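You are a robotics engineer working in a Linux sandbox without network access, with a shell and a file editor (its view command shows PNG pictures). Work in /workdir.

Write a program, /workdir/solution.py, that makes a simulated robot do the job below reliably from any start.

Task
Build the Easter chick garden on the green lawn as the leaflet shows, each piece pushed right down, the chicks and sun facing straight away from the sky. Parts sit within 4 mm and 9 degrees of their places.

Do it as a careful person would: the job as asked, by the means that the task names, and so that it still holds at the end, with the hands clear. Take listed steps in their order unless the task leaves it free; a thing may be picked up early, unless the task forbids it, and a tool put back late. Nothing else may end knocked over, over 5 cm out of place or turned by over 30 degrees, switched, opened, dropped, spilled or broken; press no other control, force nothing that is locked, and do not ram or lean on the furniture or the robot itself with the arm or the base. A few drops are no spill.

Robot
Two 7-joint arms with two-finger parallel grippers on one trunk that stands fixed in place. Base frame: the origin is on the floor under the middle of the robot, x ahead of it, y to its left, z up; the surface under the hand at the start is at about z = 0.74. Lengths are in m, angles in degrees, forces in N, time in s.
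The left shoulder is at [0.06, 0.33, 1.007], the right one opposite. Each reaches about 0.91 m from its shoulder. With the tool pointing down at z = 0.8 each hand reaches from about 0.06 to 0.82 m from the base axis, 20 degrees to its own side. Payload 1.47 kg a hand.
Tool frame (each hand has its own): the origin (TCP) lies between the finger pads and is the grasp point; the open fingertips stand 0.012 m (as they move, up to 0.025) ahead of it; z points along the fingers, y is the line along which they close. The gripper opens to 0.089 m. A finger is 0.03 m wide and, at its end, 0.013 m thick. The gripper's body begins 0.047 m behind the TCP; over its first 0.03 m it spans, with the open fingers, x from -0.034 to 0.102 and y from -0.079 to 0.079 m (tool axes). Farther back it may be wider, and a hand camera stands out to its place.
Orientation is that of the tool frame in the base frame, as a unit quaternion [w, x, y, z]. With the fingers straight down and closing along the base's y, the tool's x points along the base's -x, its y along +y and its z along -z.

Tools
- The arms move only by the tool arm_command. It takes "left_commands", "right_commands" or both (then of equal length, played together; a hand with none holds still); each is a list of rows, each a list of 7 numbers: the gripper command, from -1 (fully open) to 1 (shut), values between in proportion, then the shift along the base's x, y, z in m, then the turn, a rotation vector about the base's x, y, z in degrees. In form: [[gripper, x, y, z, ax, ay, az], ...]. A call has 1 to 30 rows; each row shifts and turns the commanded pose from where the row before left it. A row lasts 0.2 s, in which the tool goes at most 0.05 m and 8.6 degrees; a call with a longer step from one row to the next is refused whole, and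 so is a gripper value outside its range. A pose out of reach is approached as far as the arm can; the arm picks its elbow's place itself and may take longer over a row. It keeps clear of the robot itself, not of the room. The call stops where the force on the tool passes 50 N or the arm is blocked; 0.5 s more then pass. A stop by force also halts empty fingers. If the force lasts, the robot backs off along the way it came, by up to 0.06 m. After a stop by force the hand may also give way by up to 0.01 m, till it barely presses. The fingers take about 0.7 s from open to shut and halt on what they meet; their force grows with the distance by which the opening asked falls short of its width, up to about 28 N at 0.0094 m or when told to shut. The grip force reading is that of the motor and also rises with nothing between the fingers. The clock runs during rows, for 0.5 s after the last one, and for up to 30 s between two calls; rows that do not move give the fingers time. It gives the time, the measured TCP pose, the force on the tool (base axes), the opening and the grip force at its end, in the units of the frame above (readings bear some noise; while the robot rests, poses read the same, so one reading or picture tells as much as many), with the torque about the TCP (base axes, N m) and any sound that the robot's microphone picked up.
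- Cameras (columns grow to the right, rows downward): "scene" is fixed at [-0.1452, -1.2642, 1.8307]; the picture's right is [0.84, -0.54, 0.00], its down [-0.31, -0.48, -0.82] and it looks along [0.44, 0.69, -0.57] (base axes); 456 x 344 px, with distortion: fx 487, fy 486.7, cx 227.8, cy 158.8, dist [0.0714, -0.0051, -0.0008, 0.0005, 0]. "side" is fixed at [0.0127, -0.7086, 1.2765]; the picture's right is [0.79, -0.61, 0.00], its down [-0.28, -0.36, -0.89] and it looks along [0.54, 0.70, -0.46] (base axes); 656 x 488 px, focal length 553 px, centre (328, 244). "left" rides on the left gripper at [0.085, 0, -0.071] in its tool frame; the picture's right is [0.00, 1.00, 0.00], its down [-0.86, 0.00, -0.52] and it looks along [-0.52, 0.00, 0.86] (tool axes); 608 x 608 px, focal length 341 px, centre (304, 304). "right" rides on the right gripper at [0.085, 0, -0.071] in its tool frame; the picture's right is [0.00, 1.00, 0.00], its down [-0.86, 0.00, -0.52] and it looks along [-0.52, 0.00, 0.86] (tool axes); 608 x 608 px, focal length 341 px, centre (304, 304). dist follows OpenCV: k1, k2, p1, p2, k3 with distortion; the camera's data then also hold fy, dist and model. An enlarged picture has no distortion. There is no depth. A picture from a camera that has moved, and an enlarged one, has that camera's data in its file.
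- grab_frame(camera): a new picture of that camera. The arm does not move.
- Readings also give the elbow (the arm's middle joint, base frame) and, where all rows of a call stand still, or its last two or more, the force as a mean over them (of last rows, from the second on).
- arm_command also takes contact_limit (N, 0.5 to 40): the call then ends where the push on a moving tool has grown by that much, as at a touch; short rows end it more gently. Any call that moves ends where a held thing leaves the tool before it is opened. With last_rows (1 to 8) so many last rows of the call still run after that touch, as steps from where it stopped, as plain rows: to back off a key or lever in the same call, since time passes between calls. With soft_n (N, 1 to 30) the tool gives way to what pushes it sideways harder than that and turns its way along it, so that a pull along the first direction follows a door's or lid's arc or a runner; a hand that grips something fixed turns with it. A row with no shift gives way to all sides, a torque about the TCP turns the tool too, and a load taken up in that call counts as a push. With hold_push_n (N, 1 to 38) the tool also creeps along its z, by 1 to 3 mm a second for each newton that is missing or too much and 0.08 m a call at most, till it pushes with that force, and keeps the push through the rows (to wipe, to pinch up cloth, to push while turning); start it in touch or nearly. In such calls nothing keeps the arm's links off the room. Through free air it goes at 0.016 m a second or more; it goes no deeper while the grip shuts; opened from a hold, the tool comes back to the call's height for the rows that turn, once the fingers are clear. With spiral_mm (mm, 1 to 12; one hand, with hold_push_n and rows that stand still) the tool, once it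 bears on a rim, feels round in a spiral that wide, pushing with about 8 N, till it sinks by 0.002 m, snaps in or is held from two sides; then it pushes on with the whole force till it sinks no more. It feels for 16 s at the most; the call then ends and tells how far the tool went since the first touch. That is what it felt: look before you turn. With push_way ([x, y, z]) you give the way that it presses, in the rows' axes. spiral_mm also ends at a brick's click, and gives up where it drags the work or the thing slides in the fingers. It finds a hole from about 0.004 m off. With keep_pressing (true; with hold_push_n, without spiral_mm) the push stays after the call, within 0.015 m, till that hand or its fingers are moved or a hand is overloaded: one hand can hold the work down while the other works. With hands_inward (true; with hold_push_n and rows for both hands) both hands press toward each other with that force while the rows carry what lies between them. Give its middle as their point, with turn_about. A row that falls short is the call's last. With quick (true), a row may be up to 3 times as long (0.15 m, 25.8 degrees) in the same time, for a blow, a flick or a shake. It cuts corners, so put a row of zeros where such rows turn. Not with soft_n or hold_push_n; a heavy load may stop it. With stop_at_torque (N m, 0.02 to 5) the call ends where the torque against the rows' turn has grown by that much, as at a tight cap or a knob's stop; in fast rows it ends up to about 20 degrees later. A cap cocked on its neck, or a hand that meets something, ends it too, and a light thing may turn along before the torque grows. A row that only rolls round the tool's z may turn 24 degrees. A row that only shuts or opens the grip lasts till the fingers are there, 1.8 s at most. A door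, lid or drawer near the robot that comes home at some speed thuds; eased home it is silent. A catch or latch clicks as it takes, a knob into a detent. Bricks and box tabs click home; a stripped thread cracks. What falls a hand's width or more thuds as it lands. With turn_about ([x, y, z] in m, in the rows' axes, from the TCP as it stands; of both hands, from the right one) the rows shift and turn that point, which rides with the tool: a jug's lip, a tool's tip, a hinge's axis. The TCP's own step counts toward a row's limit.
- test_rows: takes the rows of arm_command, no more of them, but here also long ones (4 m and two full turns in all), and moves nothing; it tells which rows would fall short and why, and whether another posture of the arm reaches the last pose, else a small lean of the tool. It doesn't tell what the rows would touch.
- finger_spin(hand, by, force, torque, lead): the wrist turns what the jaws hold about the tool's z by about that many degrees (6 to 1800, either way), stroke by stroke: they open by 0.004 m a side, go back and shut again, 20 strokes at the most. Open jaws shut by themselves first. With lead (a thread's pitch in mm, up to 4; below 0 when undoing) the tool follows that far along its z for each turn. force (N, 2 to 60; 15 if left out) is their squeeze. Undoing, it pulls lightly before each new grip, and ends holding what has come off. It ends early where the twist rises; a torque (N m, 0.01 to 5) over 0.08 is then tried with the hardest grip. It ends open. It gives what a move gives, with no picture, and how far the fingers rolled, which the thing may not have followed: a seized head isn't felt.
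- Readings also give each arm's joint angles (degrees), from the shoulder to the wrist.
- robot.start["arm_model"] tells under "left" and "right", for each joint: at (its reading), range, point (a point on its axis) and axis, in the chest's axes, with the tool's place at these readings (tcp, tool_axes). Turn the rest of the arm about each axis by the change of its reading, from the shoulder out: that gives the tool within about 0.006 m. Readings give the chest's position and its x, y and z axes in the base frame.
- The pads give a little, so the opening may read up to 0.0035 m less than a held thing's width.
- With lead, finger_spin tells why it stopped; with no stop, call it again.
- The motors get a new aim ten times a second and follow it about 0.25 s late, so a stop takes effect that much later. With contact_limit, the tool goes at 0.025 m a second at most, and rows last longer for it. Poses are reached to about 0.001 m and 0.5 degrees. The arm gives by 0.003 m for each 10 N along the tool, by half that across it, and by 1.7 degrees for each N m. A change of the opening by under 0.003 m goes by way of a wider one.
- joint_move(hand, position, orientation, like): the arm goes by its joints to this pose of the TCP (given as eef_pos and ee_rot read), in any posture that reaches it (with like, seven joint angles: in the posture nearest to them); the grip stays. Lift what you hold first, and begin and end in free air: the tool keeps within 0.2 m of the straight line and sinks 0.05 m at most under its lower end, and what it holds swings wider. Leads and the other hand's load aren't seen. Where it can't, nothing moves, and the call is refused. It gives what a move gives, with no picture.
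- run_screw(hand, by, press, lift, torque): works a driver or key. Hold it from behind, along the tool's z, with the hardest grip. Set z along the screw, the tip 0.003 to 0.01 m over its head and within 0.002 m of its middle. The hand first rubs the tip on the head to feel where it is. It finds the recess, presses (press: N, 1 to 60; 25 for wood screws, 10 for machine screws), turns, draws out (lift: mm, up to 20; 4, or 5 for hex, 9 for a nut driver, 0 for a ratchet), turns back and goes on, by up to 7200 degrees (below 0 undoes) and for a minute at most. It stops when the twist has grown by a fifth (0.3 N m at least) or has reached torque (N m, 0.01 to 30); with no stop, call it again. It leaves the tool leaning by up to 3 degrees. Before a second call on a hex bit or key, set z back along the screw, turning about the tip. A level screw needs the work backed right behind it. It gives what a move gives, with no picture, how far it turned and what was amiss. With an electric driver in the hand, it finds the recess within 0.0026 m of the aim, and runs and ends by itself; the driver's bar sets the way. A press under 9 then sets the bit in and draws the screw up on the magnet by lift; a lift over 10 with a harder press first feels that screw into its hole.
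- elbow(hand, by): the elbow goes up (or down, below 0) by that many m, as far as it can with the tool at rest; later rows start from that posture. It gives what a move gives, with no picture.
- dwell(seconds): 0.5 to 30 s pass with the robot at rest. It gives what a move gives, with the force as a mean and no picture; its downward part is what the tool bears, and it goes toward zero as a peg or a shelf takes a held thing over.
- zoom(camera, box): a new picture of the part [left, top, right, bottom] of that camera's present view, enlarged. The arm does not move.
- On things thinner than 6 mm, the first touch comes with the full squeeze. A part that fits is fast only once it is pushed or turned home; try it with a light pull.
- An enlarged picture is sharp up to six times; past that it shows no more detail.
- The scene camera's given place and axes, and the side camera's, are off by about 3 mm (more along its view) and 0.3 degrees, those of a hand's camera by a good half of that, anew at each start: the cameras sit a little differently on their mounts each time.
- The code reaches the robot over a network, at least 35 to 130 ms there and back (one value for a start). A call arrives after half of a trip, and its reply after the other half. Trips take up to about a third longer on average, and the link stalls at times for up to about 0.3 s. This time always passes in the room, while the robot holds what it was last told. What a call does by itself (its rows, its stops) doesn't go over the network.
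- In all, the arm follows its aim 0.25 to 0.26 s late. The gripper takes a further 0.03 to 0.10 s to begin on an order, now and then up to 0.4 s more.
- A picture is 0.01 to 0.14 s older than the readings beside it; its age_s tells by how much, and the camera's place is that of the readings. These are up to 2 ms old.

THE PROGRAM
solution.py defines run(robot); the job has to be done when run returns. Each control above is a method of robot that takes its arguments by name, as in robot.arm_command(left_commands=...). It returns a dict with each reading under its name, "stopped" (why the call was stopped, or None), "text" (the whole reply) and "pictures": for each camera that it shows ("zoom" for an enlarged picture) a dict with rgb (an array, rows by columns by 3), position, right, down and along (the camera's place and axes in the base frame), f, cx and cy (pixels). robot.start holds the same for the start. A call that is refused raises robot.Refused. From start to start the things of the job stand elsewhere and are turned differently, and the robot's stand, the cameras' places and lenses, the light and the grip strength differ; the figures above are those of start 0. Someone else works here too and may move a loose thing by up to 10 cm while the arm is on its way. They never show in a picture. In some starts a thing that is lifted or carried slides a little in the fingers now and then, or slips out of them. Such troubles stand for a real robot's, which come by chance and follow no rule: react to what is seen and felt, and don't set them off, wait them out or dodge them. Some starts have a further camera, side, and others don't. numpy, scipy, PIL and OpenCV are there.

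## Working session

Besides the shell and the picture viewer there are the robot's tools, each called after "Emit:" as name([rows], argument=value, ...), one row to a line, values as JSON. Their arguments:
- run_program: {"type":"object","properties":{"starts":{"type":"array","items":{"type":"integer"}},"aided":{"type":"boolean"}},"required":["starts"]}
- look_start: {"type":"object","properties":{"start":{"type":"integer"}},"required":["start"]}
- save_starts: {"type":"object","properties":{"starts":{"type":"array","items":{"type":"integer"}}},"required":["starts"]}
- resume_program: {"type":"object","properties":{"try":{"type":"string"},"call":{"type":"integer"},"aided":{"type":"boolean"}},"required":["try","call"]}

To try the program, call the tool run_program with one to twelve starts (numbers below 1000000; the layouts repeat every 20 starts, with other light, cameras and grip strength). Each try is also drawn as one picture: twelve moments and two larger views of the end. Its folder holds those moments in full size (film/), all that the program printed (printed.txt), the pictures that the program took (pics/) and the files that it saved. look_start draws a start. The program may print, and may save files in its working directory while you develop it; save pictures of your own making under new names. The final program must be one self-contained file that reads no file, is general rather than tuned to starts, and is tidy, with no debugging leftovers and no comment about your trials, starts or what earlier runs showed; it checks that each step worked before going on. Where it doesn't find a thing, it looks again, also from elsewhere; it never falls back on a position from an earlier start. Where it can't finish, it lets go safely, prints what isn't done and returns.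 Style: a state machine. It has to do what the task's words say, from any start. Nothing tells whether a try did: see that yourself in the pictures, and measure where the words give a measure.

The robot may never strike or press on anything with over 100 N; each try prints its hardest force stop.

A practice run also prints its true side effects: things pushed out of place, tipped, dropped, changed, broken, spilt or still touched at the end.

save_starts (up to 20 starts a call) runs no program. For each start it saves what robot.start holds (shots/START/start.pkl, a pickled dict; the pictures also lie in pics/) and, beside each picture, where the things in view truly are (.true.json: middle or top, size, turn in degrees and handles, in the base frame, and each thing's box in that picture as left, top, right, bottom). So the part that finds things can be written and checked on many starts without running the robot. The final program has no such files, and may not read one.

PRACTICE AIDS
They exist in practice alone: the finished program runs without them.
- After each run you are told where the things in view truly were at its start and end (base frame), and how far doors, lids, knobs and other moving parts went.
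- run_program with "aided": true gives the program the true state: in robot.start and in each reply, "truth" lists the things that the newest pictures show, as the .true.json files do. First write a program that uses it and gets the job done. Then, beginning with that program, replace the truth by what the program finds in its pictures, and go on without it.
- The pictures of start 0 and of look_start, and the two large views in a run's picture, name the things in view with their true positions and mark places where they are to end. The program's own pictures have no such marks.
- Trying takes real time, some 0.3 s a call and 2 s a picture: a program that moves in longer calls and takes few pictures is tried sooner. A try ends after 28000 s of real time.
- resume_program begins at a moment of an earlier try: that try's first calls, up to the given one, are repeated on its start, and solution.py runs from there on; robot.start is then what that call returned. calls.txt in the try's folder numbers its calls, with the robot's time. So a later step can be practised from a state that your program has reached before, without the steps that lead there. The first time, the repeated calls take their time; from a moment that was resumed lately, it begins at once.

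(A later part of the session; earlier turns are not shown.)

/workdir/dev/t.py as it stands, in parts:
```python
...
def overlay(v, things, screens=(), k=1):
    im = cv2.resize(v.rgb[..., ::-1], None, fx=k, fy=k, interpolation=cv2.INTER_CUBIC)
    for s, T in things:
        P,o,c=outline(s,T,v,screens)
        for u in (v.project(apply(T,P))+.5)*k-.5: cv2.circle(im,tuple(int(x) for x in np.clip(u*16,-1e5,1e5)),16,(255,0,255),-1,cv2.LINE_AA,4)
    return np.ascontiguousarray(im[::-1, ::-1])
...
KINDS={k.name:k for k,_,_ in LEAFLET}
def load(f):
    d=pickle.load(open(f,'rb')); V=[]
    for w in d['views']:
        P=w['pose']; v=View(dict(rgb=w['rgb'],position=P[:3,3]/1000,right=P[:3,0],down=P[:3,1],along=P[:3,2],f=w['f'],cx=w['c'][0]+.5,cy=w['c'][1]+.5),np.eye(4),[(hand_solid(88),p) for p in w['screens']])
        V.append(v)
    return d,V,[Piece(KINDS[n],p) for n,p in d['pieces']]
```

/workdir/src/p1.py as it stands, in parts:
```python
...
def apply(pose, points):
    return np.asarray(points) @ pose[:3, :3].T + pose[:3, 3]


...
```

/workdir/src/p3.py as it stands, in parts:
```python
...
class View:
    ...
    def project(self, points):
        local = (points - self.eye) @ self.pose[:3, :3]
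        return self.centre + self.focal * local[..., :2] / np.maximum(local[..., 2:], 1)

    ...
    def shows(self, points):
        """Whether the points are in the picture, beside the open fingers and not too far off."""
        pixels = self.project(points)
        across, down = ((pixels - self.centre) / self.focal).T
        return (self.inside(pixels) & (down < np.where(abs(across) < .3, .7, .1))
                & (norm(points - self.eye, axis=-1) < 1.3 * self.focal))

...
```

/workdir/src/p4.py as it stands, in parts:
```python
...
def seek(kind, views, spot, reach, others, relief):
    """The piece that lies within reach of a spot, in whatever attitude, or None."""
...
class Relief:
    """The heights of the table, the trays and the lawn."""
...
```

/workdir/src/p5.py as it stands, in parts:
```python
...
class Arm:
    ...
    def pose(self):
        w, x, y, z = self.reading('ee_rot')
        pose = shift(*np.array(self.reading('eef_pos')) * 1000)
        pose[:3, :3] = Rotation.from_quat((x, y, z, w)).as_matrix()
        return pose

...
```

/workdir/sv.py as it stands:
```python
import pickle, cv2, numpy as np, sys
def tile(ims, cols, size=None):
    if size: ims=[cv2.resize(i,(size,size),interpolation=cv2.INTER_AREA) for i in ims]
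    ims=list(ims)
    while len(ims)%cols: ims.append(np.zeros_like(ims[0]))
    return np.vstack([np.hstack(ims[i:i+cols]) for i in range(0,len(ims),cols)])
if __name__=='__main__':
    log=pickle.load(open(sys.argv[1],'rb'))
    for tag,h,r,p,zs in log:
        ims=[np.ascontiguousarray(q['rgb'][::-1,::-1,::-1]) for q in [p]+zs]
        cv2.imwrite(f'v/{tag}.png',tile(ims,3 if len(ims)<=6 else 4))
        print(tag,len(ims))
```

```bash
cd /workdir; cat src/p6.py
```

```text
# ---------------------------------------------------------------- planning a grasp

PITCHES = 0, 15, -15, 25, -25, 35, -35
OPEN_TO_TAKE, OPEN_TO_LEAVE = 16, 12     # added to the piece's width


def grasp_on(kind, closing, pitch):
    """The tool's pose in the frame of the piece that it holds."""
    return tool_pose((0, 0, kind.grip_height - .5), closing, pitch) @ shift(z=-14)


def equal_turns(period):
    return range(0, 360, period or 15)


def raised(pose, points, ceiling):
    """The pose, lifted if need be till the points (tool frame) are above the ceiling."""
    return shift(z=max(0, ceiling - apply(pose, points)[:, 2].min())) @ pose


# ---------------------------------------------------------------- the job

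class Place:
    """One line of the leaflet, and the piece that fills it."""

    def __init__(self, kind, position, angle):
        self.kind, self.pose = kind, shift(*position) @ turn('z', angle)
        self.piece, self.done, self.tries = None, False, 0


class Gardener:
    """The state machine. Each state is a method that returns the next state."""

    def __init__(self, robot):
        link = Link(robot)
        self.arms = Arm(link, 'left'), Arm(link, 'right')
        self.places = [Place(*line) for line in LEAFLET]
        self.pieces = []            # where each known piece was last seen
        self.place = None           # the place being filled
        self.arm = None             # the arm at work
        self.hold = None            # the held piece's pose in the tool frame
        self.ceiling = TABLE_HEIGHT + LAWN_HEIGHT + 150

    def run(self):
        state = self.survey
        while state:
            try:
                state = state()
            except Setback as setback:
                log('SETBACK', state.__name__, setback)
                state = self.recover

    # ---- helpers

    @property
    def piece(self):
        return self.place.piece

    @property
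    def others(self):
        return [piece for piece in self.pieces if piece is not self.piece]

    @property
    def helper(self):
        return self.arms[self.arm is self.arms[0]]

    def bulk(self, arm, hold=None):
        """The corners of the gripper and of what it holds, in the tool frame."""
        hold = self.hold if hold is None and arm is self.arm else hold
        load = [] if hold is None else [apply(hold, self.place.kind.solid.corners)]
        return np.vstack([hand_corners(30)] + load)

    def travel(self, arm, goal, still=1):
        """Up, across above everything, and down to the goal."""
        bulk = self.bulk(arm)
        arm.move(raised(arm.pose, bulk, self.ceiling), raised(goal, bulk, self.ceiling), goal, still=still)

    def look_from(self, arm, target, heading, elevation, distance, radius=None):
        pose = arm.viewpoint(target, heading, elevation, distance)
        self.travel(arm, raised(pose, self.bulk(arm), self.ceiling), still=3)
        return arm.look(target, radius) if radius else arm.look()

    def park(self, arm):
        self.travel(arm, tool_pose((400, 380 * arm.side, self.ceiling + 110), 60 * arm.side))

    def take_post(self, arm):
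        """Puts an arm where its camera looks level across the table, at what the other one shows it."""
        self.travel(arm, arm.viewpoint(np.array([480, 0, self.ceiling + 15]), 270 * arm.side, 0, 420))

    def cost(self, pose, gap, hold, floor, obstacles):
        """How awkward it is for the working arm to come down to a pose."""
        corners = apply(pose, hand_corners(gap))
        strain = self.arm.strain(pose) + self.arm.strain(raised(pose, self.bulk(self.arm, hold), self.ceiling))
        under = corners[:, 2].min() - floor
        if strain == np.inf or under < 0 or (room := clearance(pose, gap, obstacles)) < .5:
            return np.inf
        return strain + max(0, 14 - room) ** 2 / 4 + max(0, 6 - under) ** 2 + max(0, corners[:, 0].max() - 780) / 5

    def obstacles(self):
        return np.vstack([piece.points for piece in self.others] + [np.zeros((0, 3))])

    def is_held(self):
        width = self.place.kind.grip_width
        return self.arm.gap > min(.5 * width, 4)

    def show(self, heading, radius, target):
        """The helper's picture of the working hand, in that hand's tool frame."""
        arm = self.arm
        pose = tool_pose((480, 30 * arm.side, self.ceiling + 70), heading)
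        self.travel(arm, raised(pose, self.bulk(arm), self.ceiling + 5), still=3)
        view = self.helper.look(apply(arm.pose, target), radius)
        view.pose = inv(arm.pose) @ shift(*-arm.watch_error) @ view.pose
        view.screens = [(hand_solid(arm.gap), np.eye(4))]
        return view

    # ---- states

    def survey(self):
        """Finds the lawn, calibrates both hand cameras on its holes and finds the pieces."""
        for arm in self.arms:
            self.park(arm)
        views = []
        for arm in self.arms:
            side, own = arm.side, []
            for y in (0, 150 * side, -150 * side):
                own.append(self.look_from(arm, np.array([530, y, TABLE_HEIGHT + LAWN_HEIGHT]), 20 * side, 70, 320))
                if (lawn := match_lawn(own[-1])) is not None:
                    break
            else:
                raise Setback('the lawn was not found')
            middle, tray = lawn[:3, 3], lawn[:3, 3] + (35, 335 * side, 10)
            for target, heading, elevation, distance in (
                    (middle, 10, 40, 320), (middle, 180, 70, 300), (middle, 270, 55, 300),
                    (tray, 180, 70, 330), (tray, 90, 55, 330), (tray, 20, 65, 330)):
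                own.append(self.look_from(arm, target, heading * side, elevation, distance))
            arm.lawn, arm.mount, misfit = calibrate(own, lawn)
            log('lawn', arm.name, arm.lawn[:3, 3], rotvec(turn('z', 90) @ arm.lawn), arm.mount[:3, 3], rotvec(arm.mount), round(misfit, 3))
            if misfit > .3:
                raise Setback('the lawn could not be measured')
            views += own
            self.park(arm)
        level = np.mean([arm.lawn[2, 3] for arm in self.arms])
        self.ceiling = level + SUN.solid.high[2] + 16
        for kind in (SKY, BODY, HEAD, SUN, NEST, EGG, WICKET, RED, PURPLE, PINK, PANEL):
            count = sum(place.kind is kind for place in self.places)
            self.pieces += search(kind, views, level - LAWN_HEIGHT + TRAY_HEIGHT, self.pieces, count)
        log('found', len(self.pieces), [(p.kind.name[:9], *p.pose[:3, 3].round().astype(int).tolist(), round(yaw_of(p.pose))) for p in self.pieces])
        return self.choose

    def choose(self):
        """Takes the next place in the leaflet's order, a piece for it and the arm on that piece's side."""
        self.place = place = next((p for p in self.places if not p.done and p.tries < 3), None)
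        if place is None:
            return self.finish
        place.tries += 1
        if place.piece is None:
            spare = [piece for piece in self.pieces
                     if piece.kind is place.kind and all(piece is not p.piece for p in self.places)]
            target = (self.arms[0].lawn @ place.pose)[:3, 3]
            place.piece = min(spare, key=lambda piece: norm(piece.pose[:3, 3] - target), default=None)
        if place.piece is None:
            place.tries = 9
            return self.choose
        arm = self.arms[int(place.piece.pose[1, 3] < self.arms[0].lawn[1, 3])]
        log('==', place.kind.name, arm.name, place.pose[:3, 3])
        if arm is not self.arm:
            self.arm = arm
            self.helper.set_opening(89)
            self.take_post(self.helper)
        return self.pick if arm.watch_error is not None else self.line_up

    def line_up(self):
        """Measures on the empty fingers how far off the helper's camera sees the working hand."""
        arm, errors = self.arm, []
        arm.watch_error = np.zeros(3)
        arm.set_opening(30)
        for heading in (45, 135):
            view = self.show(heading * arm.side, 50, (0, 0, 5))
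            pose, support = fit(hand_solid(arm.gap), np.eye(4), [view], lambda view: [], (3, 3, 3, .01, .01, .01))
            sight = unit(view.eye)
            errors.append(arm.pose[:3, :3] @ (pose[:3, 3] - sight * (sight @ pose[:3, 3])))
            log('line up', errors[-1], round(support, 2))
        arm.watch_error = np.mean(errors, axis=0)
        return self.pick

    def pick(self):
        arm, piece, kind = self.arm, self.piece, self.place.kind
        target, obstacles, options = arm.lawn @ self.place.pose, self.obstacles(), []
        for pitch in PITCHES:
            grasps = {angle: grasp_on(kind, angle, pitch) for angle in range(0, 360, 15)}
            if clearance(grasps[kind.closing[0]], 89, kind.solid.cloud) < 4:
                continue
            ends = {(angle + extra) % 360 for angle in kind.closing for extra in equal_turns(kind.period)}
            leave = {angle: self.cost(target @ grasps[angle], kind.grip_width + OPEN_TO_LEAVE, inv(grasps[angle]),
                                      arm.lawn[2, 3], obstacles) for angle in ends}
            for angle in kind.closing:
                take = self.cost(piece.pose @ grasps[angle], kind.grip_width + OPEN_TO_TAKE, inv(grasps[angle]),
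                                 piece.pose[2, 3], obstacles)
                best = min(leave[(angle + extra) % 360] for extra in equal_turns(kind.period))
                heading = arm.unwound(piece.pose @ grasps[angle], 0)
                options.append((take + best + abs(pitch) / 8 + abs(heading - 90 * arm.side) / 200, angle, pitch, take))
        cost, angle, pitch, take = min(options)
        if cost == np.inf:
            raise Setback('there is no room to grasp it')
        grasp = grasp_on(kind, angle, pitch)
        arm.set_opening(kind.grip_width + OPEN_TO_TAKE)
        self.travel(arm, raised(shift(z=60) @ piece.pose @ grasp, self.bulk(arm), self.ceiling), still=3)
        view = arm.look(apply(piece.pose, (0, 0, kind.solid.high[2] / 2)), kind.solid.high.max() + 20)
        screens = [(other.kind.solid, other.pose) for other in self.others] + [(GROUND, piece.pose)] + view.screens
        pose, support = fit(kind.solid, piece.pose, [view], lambda view: screens, (1, 1, .05, .1, .1, 1))
        log('pick', angle, pitch, 'cost', round(cost, 1), round(take, 1), 'seen', (inv(piece.pose) @ pose)[:3, 3], round(yaw_of(inv(piece.pose) @ pose), 1), round(support, 2))
        goal = piece.pose @ grasp
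        above = kind.solid.high[2] - kind.grip_height + 20
        arm.move(shift(z=above) @ goal)
        arm.settle(shift(z=above) @ goal, (0, 0, 14), (1.5, 1, 3))
        if arm.feel(goal, step=5, limit=6):
            log('touched on the way down', (inv(goal) @ arm.pose)[:3, 3])
        arm.settle(goal, (0, 0, 14), (1, .6, 1))
        arm.grip(0)
        arm.send([np.zeros(6)])
        if not self.is_held():
            raise Setback('the fingers closed on nothing')
        self.hold = inv(arm.pose) @ piece.pose
        log('gap', arm.gap, 'force', arm.reading('ft_force'))
        arm.move(shift(z=kind.depth + 6) @ arm.pose, step=4, still=0)
        return self.inspect

    def inspect(self):
        """Measures, from two sides with the helper's camera, how the piece sits in the fingers."""
        arm, kind, solid = self.arm, self.place.kind, self.place.kind.solid

        def bother(heading):
            front = tool_pose((0, 0, 0), heading)[:3, :3] @ self.hold[:3, :3] @ (0, -1, 0)
            return abs(heading - arm.heading) + (400 * front[1] * arm.side if kind.period == 360 else 0)

        middle = min(np.array([90, 180, 270]) * arm.side, key=bother)
        headings = sorted((middle - 45, middle + 45), key=lambda heading: abs(heading - arm.heading))
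        centre = apply(self.hold, (solid.low + solid.high) / 2)
        views = [self.show(heading, norm(solid.high - solid.low) / 2 + 20, centre) for heading in headings]
        if not self.is_held():
            raise Setback('the piece has left the fingers')
        guess = self.hold.copy()
        if kind.flat:
            guess[:3, :3] = spin(np.cross(guess[:3, 1], (0, np.sign(guess[1, 1]), 0)) * 180 / np.pi)[:3, :3] @ guess[:3, :3]
            guess[1, 3] = 0
        attitudes = [shift(z=14) @ turn('y', angle) @ shift(z=-14) @ guess
                     for angle in span(45, min(4, 250 / norm(solid.high)))]
        offsets = grid(span(18, 1.5), [0], span(18, 1.5))
        votes, which = best_vote(solid, views, attitudes, offsets)
        voted = shift(*offsets[votes.argmax()]) @ attitudes[which[votes.argmax()]]
        freedom = (5, .02, 5, .02, 10, .02) if kind.flat else (5, 5, 5, 10, 10, 10 if kind.period else .1)
        hold, support = max((fit(solid, start, views, lambda view: view.screens, freedom) for start in (guess, voted)),
                            key=lambda result: result[1])
        change = inv(self.hold) @ hold
        log('held', change[:3, 3], rotvec(change), round(support, 2), 'gap', arm.gap)
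        save(kind, hold, views)
        if support < SURE:
            raise Setback('the piece was not recognised in the fingers')
        self.hold = hold
        return self.insert

    def insert(self):
        arm, kind, obstacles = self.arm, self.place.kind, self.obstacles()
        targets = [arm.lawn @ self.place.pose @ turn('z', angle) for angle in equal_turns(kind.period)]
        costs = [self.cost(target @ inv(self.hold), kind.grip_width + OPEN_TO_LEAVE, self.hold, arm.lawn[2, 3], obstacles)
                 + abs(arm.unwound(target @ inv(self.hold), arm.heading) - arm.heading) / 200 for target in targets]
        if min(costs) == np.inf:
            raise Setback('there is no room to put it in as it is held')
        target = targets[np.argmin(costs)]
        log('insert cost', round(min(costs), 1), 'heading', round(yaw_of(target @ inv(self.hold) @ DOWN)))
        if not self.seat(target):
            self.place.tries += 1
            if self.place.tries < 4:
                return self.inspect
            raise Setback('it would not go in')
        self.piece.pose = target
        return self.release

    def seat(self, target):
        """Brings the held piece to its hole or slot and pushes it right down; tells whether it got there."""
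        arm, kind, hold = self.arm, self.place.kind, self.hold
        half = kind.solid.high[0] if kind.flat else 0
        tip = np.array([half, 0, -kind.depth])
        slant = max(3, np.degrees(np.arctan(4.5 / half))) if kind.flat else 0

        def at(depth, along=0, across=0, slant=0):
            """The tool's pose that has the peg's tip, or the tab's leading corner, this deep."""
            return target @ shift(half + along, across, -depth) @ turn('y', slant) @ shift(*-tip) @ inv(hold)

        def position():
            return apply(inv(target) @ arm.pose @ hold, tip) - (half, 0, 0)

        if kind.flat:
            aims = [(-2.5, across) for across in (0, .5, -.5, 0, 1, -1, 1.6, -1.6)]
        else:
            aims = [(0, 0), (0, 0), (1.6, 0), (-1.6, 0), (0, 1.6), (0, -1.6)]
        self.travel(arm, at(-22, *aims[0], slant))
        for aim in aims:
            if arm.feel(at(-3.5, *aim, slant), step=4, limit=5) and position()[2] > 5:
                log('touched early', position())
                return False
            arm.settle(at(-3.5, *aim, slant), apply(hold, tip), (.8, .3, 1.5) if kind.flat else (.6, .6, 1.5))
            before = position()
            touched = arm.feel(shift(z=-5.5 - before[2]) @ arm.pose, step=1, limit=3)
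            log('  probe', aim, before, '->', position(), touched, arm.reading('ft_force'))
            if position()[2] < -2.2:
                break
            if position()[2] > 2 and aim != aims[0]:
                return False
        else:
            return False
        if kind.flat:
            across = position()[1]
            touched = arm.feel(at(5, 1.2, across, slant), at(9, 1.2, across), at(12, 0, across), step=1, limit=12)
            log('  level', position(), touched, arm.reading('ft_force'))
        for limit in (8, 12):
            touched = arm.feel(shift(z=-kind.depth - 4.5 - position()[2]) @ arm.pose, step=1.2, limit=limit)
            seat = (inv(target) @ arm.pose @ hold)[:3, 3]
            log('  push', seat, touched, arm.reading('ft_force'))
            if seat[2] < 2:
                break
        if -4 < seat[2] < kind.depth - 4.5:
            return True
        arm.move(shift(z=kind.depth + 6) @ arm.pose, step=4)
        return False

    def release(self):
        arm, kind = self.arm, self.place.kind
        if (load := arm.reading('ft_force')[2]) > 2:
            arm.send([np.r_[0, 0, .3 * load, 0, 0, 0], np.zeros(6), np.zeros(6)])
            log('  unload', arm.reading('ft_force'))
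        arm.grip(kind.grip_width + OPEN_TO_LEAVE)
        self.hold = None
        arm.move(shift(z=kind.solid.high[2] - kind.grip_height + 20) @ arm.pose, step=10, still=0)
        return self.check

    def measure(self, place, views):
        piece = place.piece
        screens = [(other.kind.solid, other.pose) for other in self.pieces if other is not piece
                   and norm(other.pose[:3, 3] - piece.pose[:3, 3]) < 400] + [(GROUND, piece.pose)]
        pose, support = fit(piece.kind.solid, piece.pose, views, lambda view: screens + view.screens,
                            (1, 1, 3, 2, 2, 10 if piece.kind.period else .1))
        error = inv(piece.pose) @ pose
        log('check', piece.kind.name, error[:3, 3], rotvec(error), round(support, 2), truth(piece))
        return pose, support

    def check(self):
        arm, kind, piece = self.arm, self.place.kind, self.piece
        self.travel(arm, raised(shift(z=30) @ arm.pose, self.bulk(arm), self.ceiling), still=3)
        middle, radius = apply(piece.pose, (0, 0, kind.solid.high[2] / 2)), kind.solid.high.max() + 20
        views = [arm.look(middle, radius), self.helper.look(middle, radius)]
        views[1].pose = arm.lawn @ inv(self.helper.lawn) @ views[1].pose
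        views[1].screens.append((hand_solid(arm.gap), arm.pose))
        pose, support = self.measure(self.place, views)
        save(kind, pose, views)
        self.place.done = True
        return self.choose

    def recover(self):
        if self.place is None:
            return None
        arm = self.arm
        log('gap', arm.gap, 'at', arm.pose[:3, 3])
        self.place.tries = 9
        try:
            self.pieces.remove(self.piece)
            if self.hold is not None and self.is_held():
                self.travel(arm, shift(z=kind.depth + 3) @ self.piece.pose @ inv(self.hold)) if (kind := self.place.kind) else 0
                arm.feel(shift(z=-20) @ arm.pose, step=1.2, limit=5)
            self.hold = None
            arm.grip(self.place.kind.grip_width + OPEN_TO_LEAVE)
            self.travel(arm, raised(arm.pose, self.bulk(arm), self.ceiling))
            views = []
            for arm in self.arms:
                arm.set_opening(89)
                self.park(arm)
            for arm in self.arms:
                side = arm.side
                middle = arm.lawn[:3, 3]; tray = middle + (35, 335 * side, 10)
                for target, heading, elevation, distance in (
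                        (middle, 10, 60, 320), (middle, 180, 70, 300), (middle, 270, 55, 300),
                        (tray, 180, 70, 330), (tray, 90, 55, 330), (tray, 20, 65, 330)):
                    views.append(self.look_from(arm, target, heading * side, elevation, distance))
                self.park(arm)
            dump(self, views)
            self.arm = None
        except Setback as setback:
            log('again', setback)
        return self.choose

    def finish(self):
        self.place = None
        for arm in self.arms:
            arm.set_opening(89)
            self.park(arm)
        arm = self.arms[0]
        views = [self.look_from(arm, arm.lawn[:3, 3] + (0, 0, 20), heading, elevation, 330, 190)
                 for heading, elevation in ((10, 40), (60, 55), (10, 75))]
        dump(self, views)
        for place in self.places:
            if place.done:
                self.measure(place, views)
        self.park(arm)
        for place in self.places:
            if not place.done:
                print('Not done:', place.kind.name)
        return None


def run(robot):
    Gardener(robot).run()
```

```bash
cd /workdir; cat dev/t.py; echo ------; cat dev/t4.py; echo ------; cat dev/t5.py; echo ------; cat dev/mock.py; echo -----; cat dev/t1.py; ls runs; ls runs/013_start30 | head -30
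```

```text
import sys, pickle, time, json, glob
sys.path.insert(0,'/workdir')
exec(''.join(open(f'/workdir/src/p{i}.py').read() for i in (1,2,3,4) if glob.glob(f'/workdir/src/p{i}.py')))
from sv import tile
np.set_printoptions(precision=2,suppress=True,linewidth=200)
def toolpose(r,h):
    q=r[h+'_ee_rot']; T=shift(*np.array(r[h+'_eef_pos'])*1000); T[:3,:3]=Rotation.from_quat([*q[1:],q[0]]).as_matrix(); return T
def P_(x, y, yaw): return shift(x, y, 768) @ turn('z', yaw)
TRUE = [(SKY, P_(580, 367, 0)), (SUN, P_(710, 215, -90)), (WICKET, P_(639, 215, -90)), (NEST, P_(550, 212, -90)), (EGG, P_(460, 212, -90))] + [(PANEL, P_(x, y, 0)) for x in (505, 655) for y in (276, 321)] \
  + [(c, P_(x, -405, -90)) for c, x in zip((RED,PURPLE,PURPLE,RED,PINK), (456, 518, 580, 642, 704))] + [(BODY, P_(x, -262, a - 90)) for x, a in ((470, 20), (570, -35), (670, 10))] + [(HEAD, P_(x, -340, a - 90)) for x, a in ((470, -30), (570, 15), (670, -50))]
def overlay(v, things, screens=(), k=1):
    im = cv2.resize(v.rgb[..., ::-1], None, fx=k, fy=k, interpolation=cv2.INTER_CUBIC)
    for s, T in things:
        P,o,c=outline(s,T,v,screens)
        for u in (v.project(apply(T,P))+.5)*k-.5: cv2.circle(im,tuple(int(x) for x in np.clip(u*16,-1e5,1e5)),16,(255,0,255),-1,cv2.LINE_AA,4)
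    return np.ascontiguousarray(im[::-1, ::-1])
def survey(n):
    log=pickle.load(open(f'/workdir/runs/010_start{n}/survey.pkl','rb')); out={}
    for hand in ('left','right'):
        V=[View(l[3],np.eye(4)) for l in log if l[1]==hand and l[0][:-1]==hand]
        L=match_lawn(V[0]); L,M,e=calibrate(V,L); out[hand]=(L,M,V,e)
    return {l[0]:l for l in log},out
KINDS={k.name:k for k,_,_ in LEAFLET}
def load(f):
    d=pickle.load(open(f,'rb')); V=[]
    for w in d['views']:
        P=w['pose']; v=View(dict(rgb=w['rgb'],position=P[:3,3]/1000,right=P[:3,0],down=P[:3,1],along=P[:3,2],f=w['f'],cx=w['c'][0]+.5,cy=w['c'][1]+.5),np.eye(4),[(hand_solid(88),p) for p in w['screens']])
        V.append(v)
    return d,V,[Piece(KINDS[n],p) for n,p in d['pieces']]
------
import t
from t import *
for n in map(int,sys.argv[1:]):
    log,c=survey(n); t.DEBUG=n==20
    V=[]
    for h in c:
        for tag in 'ABCDEF':
            l=log[h+tag]; V.append(View(l[3],c[h][1],[(hand_solid(89),toolpose(l[2],h))]))
    others=[]
    for k in (SKY,BODY,HEAD,SUN,NEST,EGG,WICKET,RED,PURPLE,PINK,PANEL):
        t0=time.time(); cnt=sum(k is x for x,_,_ in LEAFLET); F=search(k,V,767.5,others,cnt); others+=F
        out=[]
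        for p in F:
            D=min((inv(T)@p.pose for k2,T in TRUE if k2 is k),key=lambda D:norm(D[:3,3])); out.append(f'{D[:3,3].round(1)} {wrap(yaw_of(D),k.period) if k.period else 0:.1f} s{p.support:.2f}')
        print(n,k.name,len(F),cnt,round(time.time()-t0,1),' | '.join(out))
------
from t import *
ims=[]
for n in (20,22):
  log,c=survey(n); h='left'
  for mode in (0,1,2):
    V=[View(log[h+tag][3],c[h][1],[(hand_solid(89),toolpose(log[h+tag][2],h))]) for tag in 'DEF']
    for v in V:
        hue,sat,val=v.hsv; con=val/(cv2.GaussianBlur(val,(0,0),v.focal/60)+.01)
        if mode>=1: v.maps['dark']=ramp(con,1,.75)
        if mode==2:
            con=cv2.GaussianBlur(val,(0,0),.5)/(cv2.GaussianBlur(val,(0,0),v.focal/100)+.01); v.maps['light']=ramp(con,1,1.12)*ramp(sat,.4,.25); v.maps['dark']=ramp(con,1,.85)
    xs,ys=np.arange(300,780,3.),np.arange(150,450,3.); cells=grid(xs,ys,[767.5])
    s,w=best_vote(PANEL.solid,V,yaws(PANEL)[::1],cells,0); s=s.reshape(len(xs),-1)
    print(n,mode,[vote(PANEL.solid,V,T,np.zeros((1,3)),0)[0].round(1) for k,T in TRUE if k is PANEL],s.max(),s[:25].max())
    ims.append(cv2.resize(cv2.applyColorMap((np.clip(s/s.max(),0,1)*255).astype(np.uint8),cv2.COLORMAP_JET)[::-1,::-1],None,fx=3,fy=3,interpolation=cv2.INTER_NEAREST))
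    for k,T in TRUE:
        if k is PANEL:
            p=locate(k,T@twist([2,1.5,0,0,0,2]),V,[Piece(k2,T2) for k2,T2 in TRUE if T2 is not T]); D=inv(T)@p.pose; print('    ',D[:3,3],rotvec(D),round(p.support,2))
cv2.imwrite('../v/a.png',tile(ims,6))
------
import sys,pickle,numpy as np,os
os.chdir('/tmp'); sys.path.insert(0,'/workdir'); sys.path.insert(0,'/workdir/dev')
import solution as S
from solution import *
class R:
    def __init__(s):
        s.start=pickle.load(open('/workdir/shots/0/start.pkl','rb'))
r=R(); S._R.append(Link(r)); g=Gardener(r)
def P_(x, y, yaw): return shift(x, y, 768) @ turn('z', yaw)
TRUE = [(SKY, P_(580, 367, 0)), (SUN, P_(710, 215, -90)), (WICKET, P_(639, 215, -90)), (NEST, P_(550, 212, -90)), (EGG, P_(460, 212, -90))] + [(PANEL, P_(x, y, 0)) for x in (505, 655) for y in (276, 321)] \
  + [(c, P_(x, -405, -90)) for c, x in zip((RED,PURPLE,PURPLE,RED,PINK), (456, 518, 580, 642, 704))] + [(BODY, P_(x, -262, a - 90)) for x, a in ((470, 20), (570, -35), (670, 10))] + [(HEAD, P_(x, -340, a - 90)) for x, a in ((470, -30), (570, 15), (670, -50))]
g.pieces=[Piece(*t) for t in TRUE]; g.ceiling=925.5
for a in g.arms: a.lawn=shift(545,-25,781)@turn('z',-90); a.watch_error=np.zeros(3); print(a.heading)
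g.take_post=lambda a:None
class Stop(Exception): pass
def tr(arm,goal,still=1):
    f=sys._getframe(1).f_locals; g.got=f; raise Stop
g.travel=tr
import time
for p in g.places:
    g.choose(); t0=time.time()
    try: g.pick()
    except Stop: pass
    except Setback as e: print(p.kind.name,e); p.done=True; continue
    f=g.got; g.hold=inv(f['grasp']); ob=g.obstacles(); G=g.piece.pose@f['grasp']
    def seat(t): g.t=t; return True
    g.seat=seat; g.insert(); T=g.t@f['grasp']
    print(f"{p.kind.name:13s} {g.arm.name:5s} from {G[:2,3].round()} pitch {f['pitch']:3d} pick {g.arm.unwound(G,0):5.0f} room {clearance(G,p.kind.grip_width+16,ob):4.1f} place {g.arm.unwound(T,0):5.0f} room {clearance(T,p.kind.grip_width+12,g.obstacles()):4.1f} cost {f['cost']:.1f} {time.time()-t0:.1f}s")
    g.hold=None; p.done=True
-----
from t import *
for n in (20,21,22,23):
    t0=time.time(); log,c=survey(n)
    for h,(L,M,V,e) in c.items(): print(n,h,L[:3,3],rotvec(turn('z',90)@L),M[:3,3],rotvec(M),round(e,3))
    print(time.time()-t0)
    for k,T in TRUE:
        V=c['left' if T[1,3]>0 else 'right'][2][3:]
        G=Solid([('',grid((-300,300),(-300,300),(-30,0)))])
        sc=[(G,T)]+[(k2.solid,T2) for k2,T2 in TRUE if T2 is not T and norm(T2[:3,3]-T[:3,3])<150]
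        t0=time.time(); F,s=fit(k.solid,T@twist([1.5,-1.5,1,0,0,3 if k is not SKY else 1]),V,lambda v:sc,(5,5,3,1,1,10)); D=inv(T)@F
        if n in (20,22): print('   ',f'{k.name:14s}',D[:3,3],rotvec(D),round(s,2),'vote',vote(k.solid,V,T,np.zeros((1,3)),0),round(time.time()-t0,2))
002_start0
003_start4
004_start4
005_start4
006_start4
007_start4
008_start4
009_start4
010_start20
010_start21
010_start22
010_start23
011_start24
011_start25
012_start26
012_start27
013_start28
013_start29
013_start30
013_start31
013_start32
013_start33
013_start34
013_start35
013_start36
013_start37
013_start38
013_start39
calls.txt
dump_1086.3.pkl
dump_1170.3.pkl
film
film.png
fit_0147.4_nest.jpg
fit_0165.4_nest.jpg
fit_0189.9_egg.jpg
fit_0208.1_egg.jpg
fit_0233.2_sun.jpg
fit_0251.5_sun.jpg
fit_0273.6_sky.jpg
fit_0300.9_sky.jpg
fit_0349.1_redtulip.jpg
fit_0368.2_redtulip.jpg
fit_0394.7_purpletulip.jpg
fit_0414.7_purpletulip.jpg
fit_0440.8_pinktulip.jpg
fit_0463.2_pinktulip.jpg
fit_0489.3_purpletulip.jpg
fit_0507.6_purpletulip.jpg
fit_0534.1_redtulip.jpg
fit_0552.2_redtulip.jpg
fit_0576.5_chickbody.jpg
fit_0597.9_chickbody.jpg
fit_0626.1_chickbody.jpg
fit_0650.7_chickbody.jpg
fit_0674.0_chickbody.jpg
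fit_0697.9_chickbody.jpg
fit_0722.2_chickhead.jpg
```

```bash
cd /workdir/dev; sed -i 's/^exec(/DEBUG=False\nexec(/' t.py; time python t4.py 21 22
```

```text
21 sky 1 1 3.9 [-0.2  0.5 -1. ] -0.0 s0.87
21 chick body 3 3 6.8 [-0.3  0.   0.7] -1.3 s0.60 | [-0.2  0.2  1. ] -0.2 s0.62 | [-0.1  0.8  0.3] 0.3 s0.59
21 chick head 3 3 3.2 [0.1 0.7 0. ] 0.1 s0.87 | [-0.5  0.7 -0.1] 1.3 s0.84 | [-0.5  0.5  0.2] 0.7 s0.83
21 sun 1 1 0.8 [-0.   0.2 -1.5] -0.4 s0.72
21 nest 1 1 1.0 [ 0.3 -0.   0.2] 0.0 s0.72
21 egg 1 1 0.5 [ 1.  -0.1 -0.1] 0.0 s0.55
21 wicket 1 1 1.2 [ 0.1  0.7 -1.5] 0.8 s0.72
21 red tulip 2 2 0.6 [ 0.4  0.4 -0.4] 0.0 s0.69 | [ 0.6  0.5 -0.2] 0.0 s0.63
21 purple tulip 2 2 0.6 [ 0.4  0.5 -0.5] 0.0 s0.79 | [0.7 0.2 0.1] 0.0 s0.79
21 pink tulip 1 1 0.4 [ 0.4  0.8 -0.8] 0.0 s0.82
21 fence panel 4 4 11.6 [-0.1 -0.7 -1.2] -0.4 s0.55 | [ 0.4 -0.6 -0.8] -0.0 s0.54 | [ 0.1 -0.4 -0.8] 0.1 s0.54 | [-0.4 -1.4 -1.4] 0.2 s0.53
22 sky 1 1 3.7 [-0.   1.2 -2.4] -0.0 s0.78
22 chick body 3 3 7.1 [0.6 0.5 0.4] -0.0 s0.61 | [ 0.3  0.5 -1.2] 0.4 s0.61 | [ 0.4  1.  -0.6] 0.4 s0.59
22 chick head 3 3 3.0 [ 0.9  0.7 -0.4] -0.4 s0.85 | [-0.2  1.5 -0.5] -1.4 s0.82 | [ 0.   1.  -0.4] 0.4 s0.82
22 sun 1 1 0.8 [-1.2  0.9 -3.2] 1.1 s0.47
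22 nest 1 1 0.8 [ 0.3 -0.2 -2.1] 0.0 s0.73
22 egg 1 1 0.3 [ 0.9 -0.  -1.2] 0.0 s0.47
22 wicket 1 1 1.1 [-0.   0.1 -2.4] 0.6 s0.70
22 red tulip 2 2 0.6 [ 1.3  0.4 -1.3] 0.0 s0.59 | [ 0.9 -0.3  0.2] 0.0 s0.49
22 purple tulip 2 2 0.6 [ 1.3  0.2 -1.5] 0.0 s0.66 | [ 1.5 -0.  -1.5] 0.0 s0.63
22 pink tulip 1 1 0.5 [ 1.4  0.5 -0.9] 0.0 s0.73
22 fence panel 4 4 12.3 [ 0.6 -0.7 -1.8] -0.2 s0.51 | [ 0.5 -0.5 -1.8] -0.6 s0.46 | [ 0.6 -1.1 -2.8] 0.1 s0.45 | [-1.2 -0.3 -1.4] 0.1 s0.41
real	1m5.661s
user	1m26.898s
sys	0m1.323s
```

View /workdir/start0/pics/000_side.png

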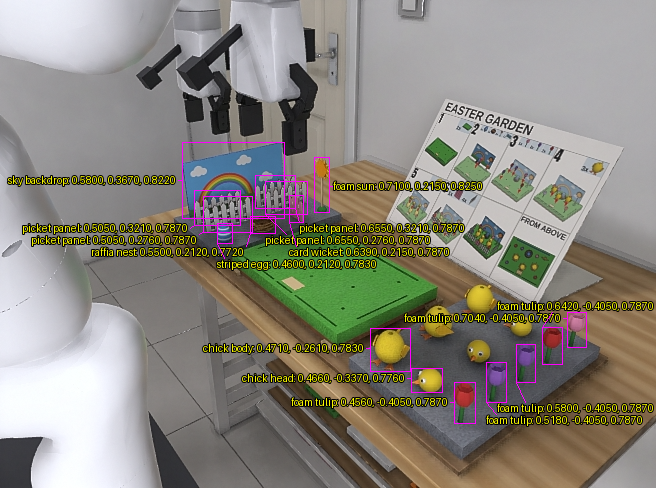

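```bash
cd /workdir/dev; cat > t6.py <<'EOF'
import t
from t import *
t.DEBUG=True
ims=[]
for f,spot in (('013_start30/dump_1086.3.pkl',None),('013_start34/dump_0546.6.pkl',None),('013_start38/dump_1099.5.pkl',None)):
    d,V,P=load('/workdir/runs/'+f)
    t0=time.time(); R=Relief(d['lawn'][0],V,P); print('relief',time.time()-t0)
    ims.append(cv2.resize(((R.heights-735)*5).astype(np.uint8)[::-1,::-1],None,fx=2,fy=2,interpolation=cv2.INTER_NEAREST)[...,None].repeat(3,2))
    k=KINDS[d['kind']]
    T=d['truth'][-1]; T=T['things'] if isinstance(T,dict) else T
    tr=[x for TT in d['truth'] for x in (TT['things'] if isinstance(TT,dict) else TT) if k.name.split()[-1] in x['name'] and x['tilt']>20]
    print(k.name,tr[-1] if tr else None)
    spot=np.array(tr[-1]['centre'])*1000+(25,-30,0)
    t0=time.time(); p=seek(k,V,spot,100,P,R); print(time.time()-t0, p and (apply(p.pose,(k.solid.low+k.solid.high)/2),p.support,p.pose[:3,:3]))
    if p:
        for v in [v for v in V if v.shows(apply(p.pose,k.core))][:3]:
            im=overlay(v,[(k.solid,p.pose)],k=3); u=(608*3-v.project(apply(p.pose,k.core))*3).astype(int).clip(200,608*3-200)
            ims.append(im[u[1]-200:u[1]+200,u[0]-200:u[0]+200])
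cv2.imwrite('../v/a.png',tile([cv2.resize(i,(400,400)) for i in ims],4))
EOF
python t6.py
```

```text
relief 1.4825971126556396
fence panel {'name': 'picket panel', 'centre': [0.657, 0.243, 0.769], 'size': [0.11, 0.003, 0.071], 'yaw': 0.0, 'tilt': 90, 'foot_top_z': [0.768, 0.771]}
       fence panel [(656, 237, 769, 91, 0.54), (656, 238, 769, 91, 0.54), (648, 239, 779, 90, 0.22), (657, 238, 769, 90, 0.45), (649, 238, 778, 90, 0.21), (656, 238, 769, 91, 0.54), (656, 239, 769, 90, 0.44), (656, 252, 769, 89, 0.29)]
123.23039865493774 (array([656.82, 243.17, 769.73]), np.float64(0.5405200706892199), array([[-1.  , -0.01,  0.01],
       [-0.01,  0.02, -1.  ],
       [ 0.01, -1.  , -0.02]]))
relief 1.2497386932373047
purple tulip {'name': 'foam tulip', 'centre': [0.475, -0.062, 0.789], 'size': [0.022, 0.022, 0.07], 'yaw': -40.0, 'tilt': 81, 'foot_top_z': [0.77, 0.808]}
       purple tulip [(471, -85, 793, 80, 0.34), (470, -85, 793, 116, 0.27), (470, -85, 793, 117, 0.2), (470, -85, 793, 103, 0.28), (470, -86, 793, 99, 0.28), (472, -85, 794, 115, 0.2), (490, -45, 791, 103, 0.05), (471, -127, 810, 65, 0.0)]
13.730140686035156 (array([475.19, -61.73, 788.67]), np.float64(0.33984799131378934), array([[ 0.55, -0.81, -0.19],
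       [ 0.04,  0.25, -0.97],
       [ 0.84,  0.52,  0.17]]))
relief 1.3080580234527588
fence panel {'name': 'picket panel', 'centre': [0.646, 0.356, 0.769], 'size': [0.11, 0.003, 0.071], 'yaw': -4.0, 'tilt': 90, 'foot_top_z': [0.768, 0.771]}
       fence panel [(647, 361, 768, 89, 0.59), (647, 361, 768, 89, 0.58), (632, 357, 789, 80, 0.15), (646, 360, 768, 94, 0.36), (627, 363, 768, 89, 0.48), (646, 360, 768, 95, 0.34), (645, 344, 768, 87, 0.33), (646, 360, 767, 96, 0.34)]
106.83762955665588 (array([645.81, 355.74, 769.44]), np.float64(0.5912202980265807), array([[ 1.  , -0.01,  0.06],
       [-0.06,  0.01,  1.  ],
       [-0.01, -1.  ,  0.01]]))
```

View /workdir/v/a.png

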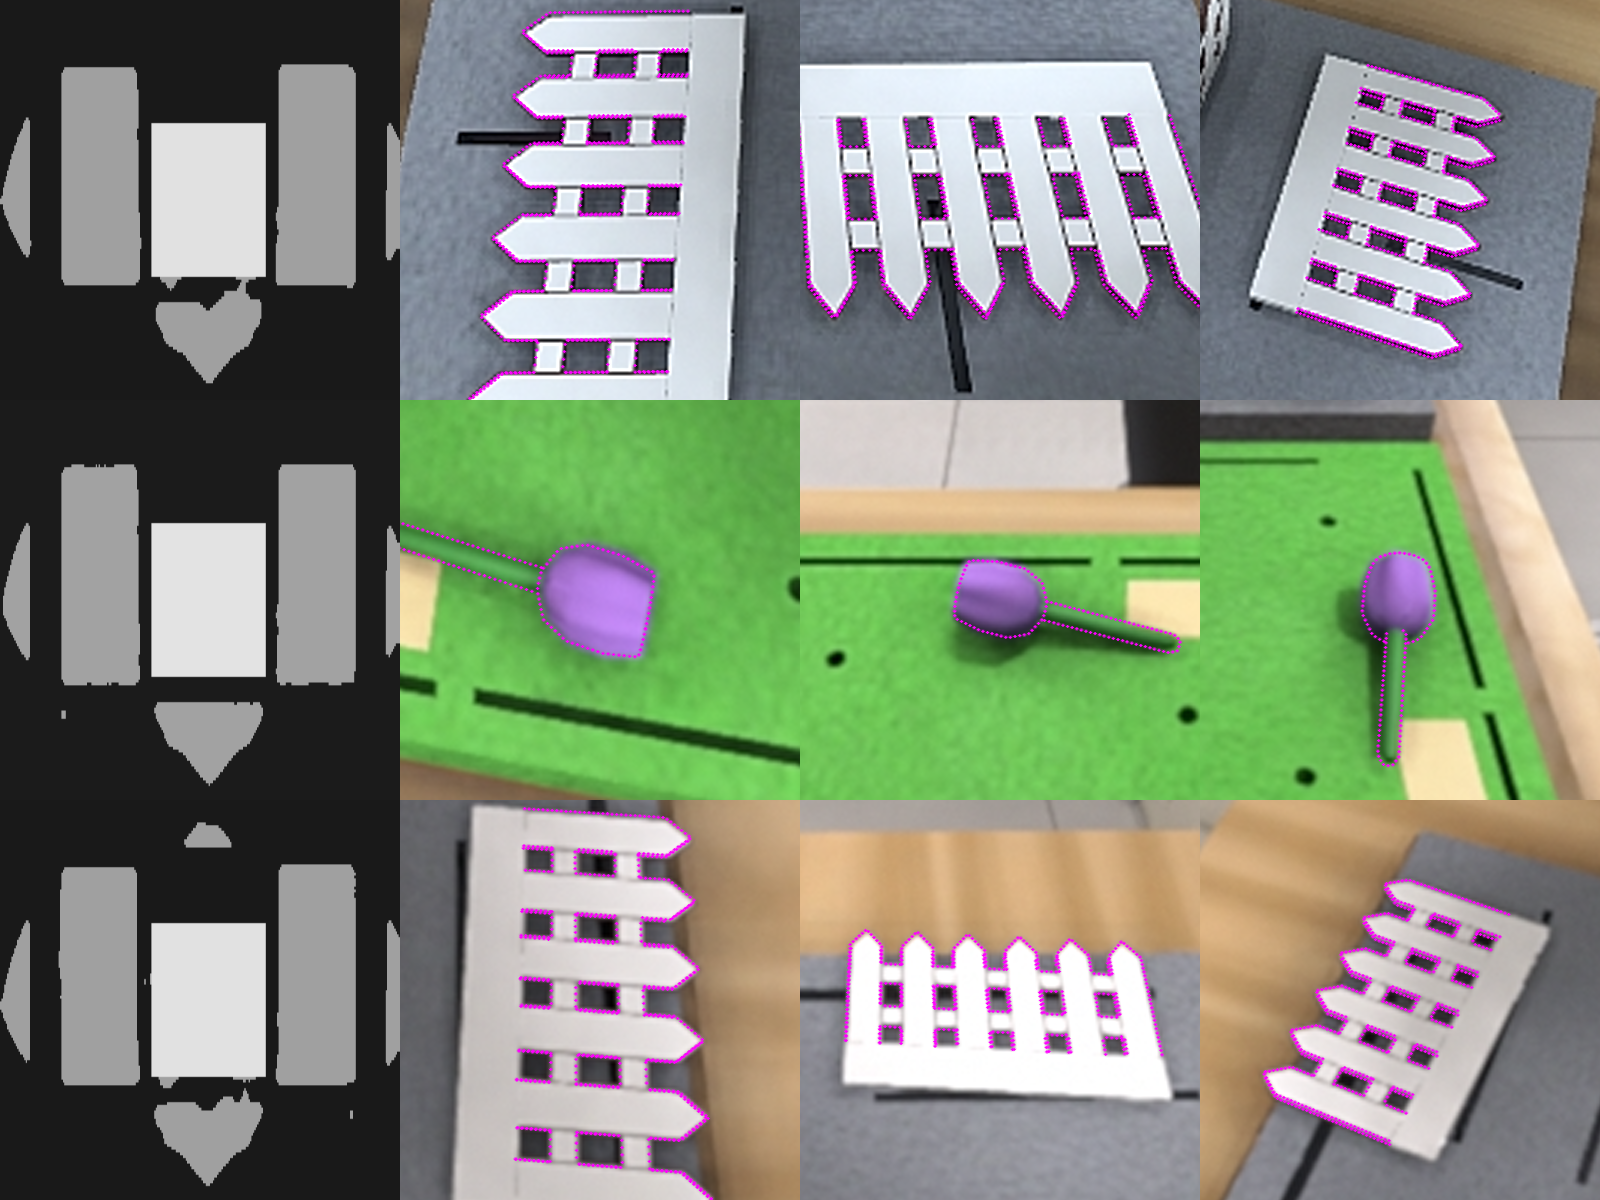

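```bash
cd /workdir; python - <<'EOF'
import pickle
s=pickle.load(open('shots/0/start.pkl','rb'))
m=s['arm_model']
for h in ('left',):
    print(type(m[h]))
    print(m[h])
EOF
grep -l test_rows runs/*/calls.txt; grep -h "short" runs/01[23]*/log.txt | head -20
```

```text
<class 'dict'>
{'at': [39.34, -15.37, -14.4, 121.96, -3.95, 72.99, -153.38], 'range': [[-175.0, 175.0], [-116.0, 118.0], [-175.0, 175.0], [-3.0, 181.0], [-175.0, 175.0], [-95.0, 178.0], [-175.0, 175.0]], 'point': [[0.06, 0.33, 0.0], [0.06, 0.33, 0.0], [-0.0001, 0.3792, 0.2825], [0.0461, 0.3583, 0.296], [0.3616, 0.2063, 0.2697], [0.3616, 0.2063, 0.2697], [0.4295, 0.1722, 0.1727]], 'axis': [[0.0, 0.0, -1.0], [0.634, 0.7734, 0.0], [0.205, -0.1681, -0.9642], [0.4287, 0.9011, -0.0659], [-0.855, 0.4282, 0.2926], [0.4478, 0.8942, 0.0], [0.0001, 0.0, 1.0]], 'slides': [False, False, False, False, False, False, False], 'tcp': [0.4295, 0.1722, 0.0229], 'tool_axes': [[-1.0, -0.0003, 0.0001], [-0.0003, 1.0, 0.0], [-0.0001, 0.0, -1.0]]}
runs/010_start20/calls.txt
runs/010_start21/calls.txt
runs/010_start22/calls.txt
runs/010_start23/calls.txt
  1132 SETBACK insert the left arm fell short [ 535. -174.  862.] [-3. -1.  8.] [-0.  0. -0.] [31.4, 43.8, 28.0, 82.7, -52.2, 51.6, 81.7]
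```

```bash
cd /workdir; cat dev/track.py; python dev/track.py sky runs/013_start{28,29,30,31,32,33,34,35,36,37,38,39} | cut -c1-400; grep -h -A9 "== sky" runs/013_start{28,29,31}/log.txt
```

```text
import sys,pickle,numpy as np
name=sys.argv[1]
for d in sys.argv[2:]:
    T=pickle.load(open(d+'/trace.pkl','rb'))
    marks=[(int(l.split('#')[1].split()[0]),l.split(' == ')[1].split(' [')[0]) for l in open(d+'/log.txt') if ' == ' in l]
    last=None;out=[];lasti=0
    for i,(n,kw,r) in enumerate(T):
        tr=r.get('truth') or []
        for t in (tr['things'] if isinstance(tr,dict) else tr):
            if name in t['name'] and abs(t['centre'][1])<.2 and t['centre'][2]<.85:
                cur=(round(t['centre'][0]*1000),round(t['centre'][1]*1000),t['yaw'],t['tilt'])
                if last is None or abs(cur[2]-last[2])>.5 or cur[3]!=last[3]:
                    out.append(f"#{lasti}-{i+1} {[m for k,m in marks if k<=i][-1]} {cur}"); last=cur
                lasti=i+1
    print(d[-2:],'; '.join(out))
28 #0-126 sky left (643, -25, -90.0, 0)
29 #0-128 sky left (642, -24, -90.0, 0)
30 #0-129 sky left (643, -24, -90.0, 0); #130-131 sky left (646, -24, -90.0, 3); #131-132 sky left (643, -24, -90.0, 0)
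31 #0-123 sky left (643, -24, -90.0, 0); #125-126 sky left (646, -24, -90.0, 3); #126-127 sky left (643, -24, -90.0, 0)
32 #0-135 sky left (643, -24, -90.0, 0)
33 #0-133 sky left (643, -25, -90.0, 0); #133-134 sky left (644, -25, -90.0, 1); #134-135 sky left (644, -25, -90.0, 0); #135-136 sky left (645, -25, -90.0, 1); #165-166 red tulip right (645, -25, -90.0, 2); #439-440 wicket left (646, -25, -90.0, 3)
34 #0-126 sky left (643, -25, -90.0, 0); #128-129 sky left (645, -25, -90.0, 1); #220-221 purple tulip right (645, -25, -90.0, 2); #525-526 wicket left (647, -25, -90.0, 3)
35 #0-123 sky left (643, -24, -90.0, 0); #124-125 sky left (646, -24, -90.0, 3)
36 #0-124 sky left (643, -25, -90.0, 0); #126-127 sky left (641, -25, -90.0, 2); #175-176 purple tulip right (640, -25, -90.0, 3)
37 #0-124 sky left (643, -25, -90.0, 0); #125-126 sky left (645, -25, -90.0, 2); #126-127 sky left (643, -25, -90.0, 0)
38 #0-119 sky left (643, -24, -90.0, 0); #120-121 sky left (646, -24, -90.0, 2); #121-122 sky left (643, -24, -90.0, 0)
39 #0-119 sky left (643, -26, -90.0, 3); #119-120 sky left (643, -24, -90.0, 0)
   245 #109 == sky left [ 0. 98.  0.]
   250 #111 pick 180 -35 cost 5.6 0.0 seen [-0.  1.  0.] 0.1 0.62
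   257 #116 gap 5.1 force [1.7, -0.6, 0.0]
   268 #121 held [ 0.4 -1.7  1.8] [-0.4  0.   0.2] 0.84 gap 5.1
   268 #121 insert cost 0.8 heading 90
   277 #125   probe (-2.5, 0) [-2.3 -0.3  3.2] -> [-2.4  0.1 -5. ] False [-0.2, 0.2, -0.7]
   282 #126   level [  0.2  -1.3 -11.1] False [0.6, -0.1, -0.2]
   284 #127   push [-0.6  0.2  0.9] True [-0.7, -0.1, 0.3]
   289 #132 check sky [-0.9  0.1 -0.5] [-0.  -0.2 -0. ] 0.89 true [-0.5  1.4  0.9] yaw -0 tilt 0
   289 #132 == red tulip right [-112.   60.    0.]
--
   250 #110 == sky left [ 0. 98.  0.]
   255 #112 pick 180 -35 cost 5.5 0.0 seen [0.  0.8 0. ] -0.1 0.78
   263 #118 gap 5.1 force [-0.9, -2.1, -0.2]
   274 #123 held [ 1.6 -1.7  2.5] [-0.2  0.3  0.1] 0.87 gap 4.7
   274 #123 insert cost 1.0 heading 90
   286 #127   probe (-2.5, 0) [-2.6  0.1  3.7] -> [-3.1  0.  -5.6] False [-0.1, -0.7, 0.1]
   291 #128   level [  0.2  -0.1 -11.5] False [-0.1, -0.2, -0.2]
   293 #129   push [0.6 0.5 2.3] True [0.8, -0.6, 0.7]
   295 #130   push [1.  0.5 2.2] False [-1.6, 0.9, 9.7]
   296 #131   unload [0.0, -1.0, 3.8]
--
   234 #104 == sky left [ 0. 98.  0.]
   240 #106 pick 180 -35 cost 5.6 0.0 seen [0.  0.7 0. ] -0.0 0.82
   247 #112 gap 5.5 force [-0.6, -2.8, 0.2]
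   257 #117 held [ 0.7 -2.1  1.5] [-0.6 -0.  -0.1] 0.94 gap 5.0
   257 #117 insert cost 1.3 heading 90
   270 #122   probe (-2.5, 0) [-2.  -0.1  3.5] -> [-2.9 -0.1 -5.7] False [-0.3, -0.3, 0.1]
   275 #123   level [  0.4  -0.9 -12.4] False [1.3, 0.1, -0.2]
   277 #124   push [ 0.4 -0.1  1.2] False [-0.8, 0.6, 6.2]
   278 #125   unload [0.0, 0.3, 3.4]
   283 #130 check sky [-0.9 -0.6 -0.6] [-0.2 -0.1  0. ] 0.89 true [0.2 0.4 1. ] yaw -0 tilt 0
```

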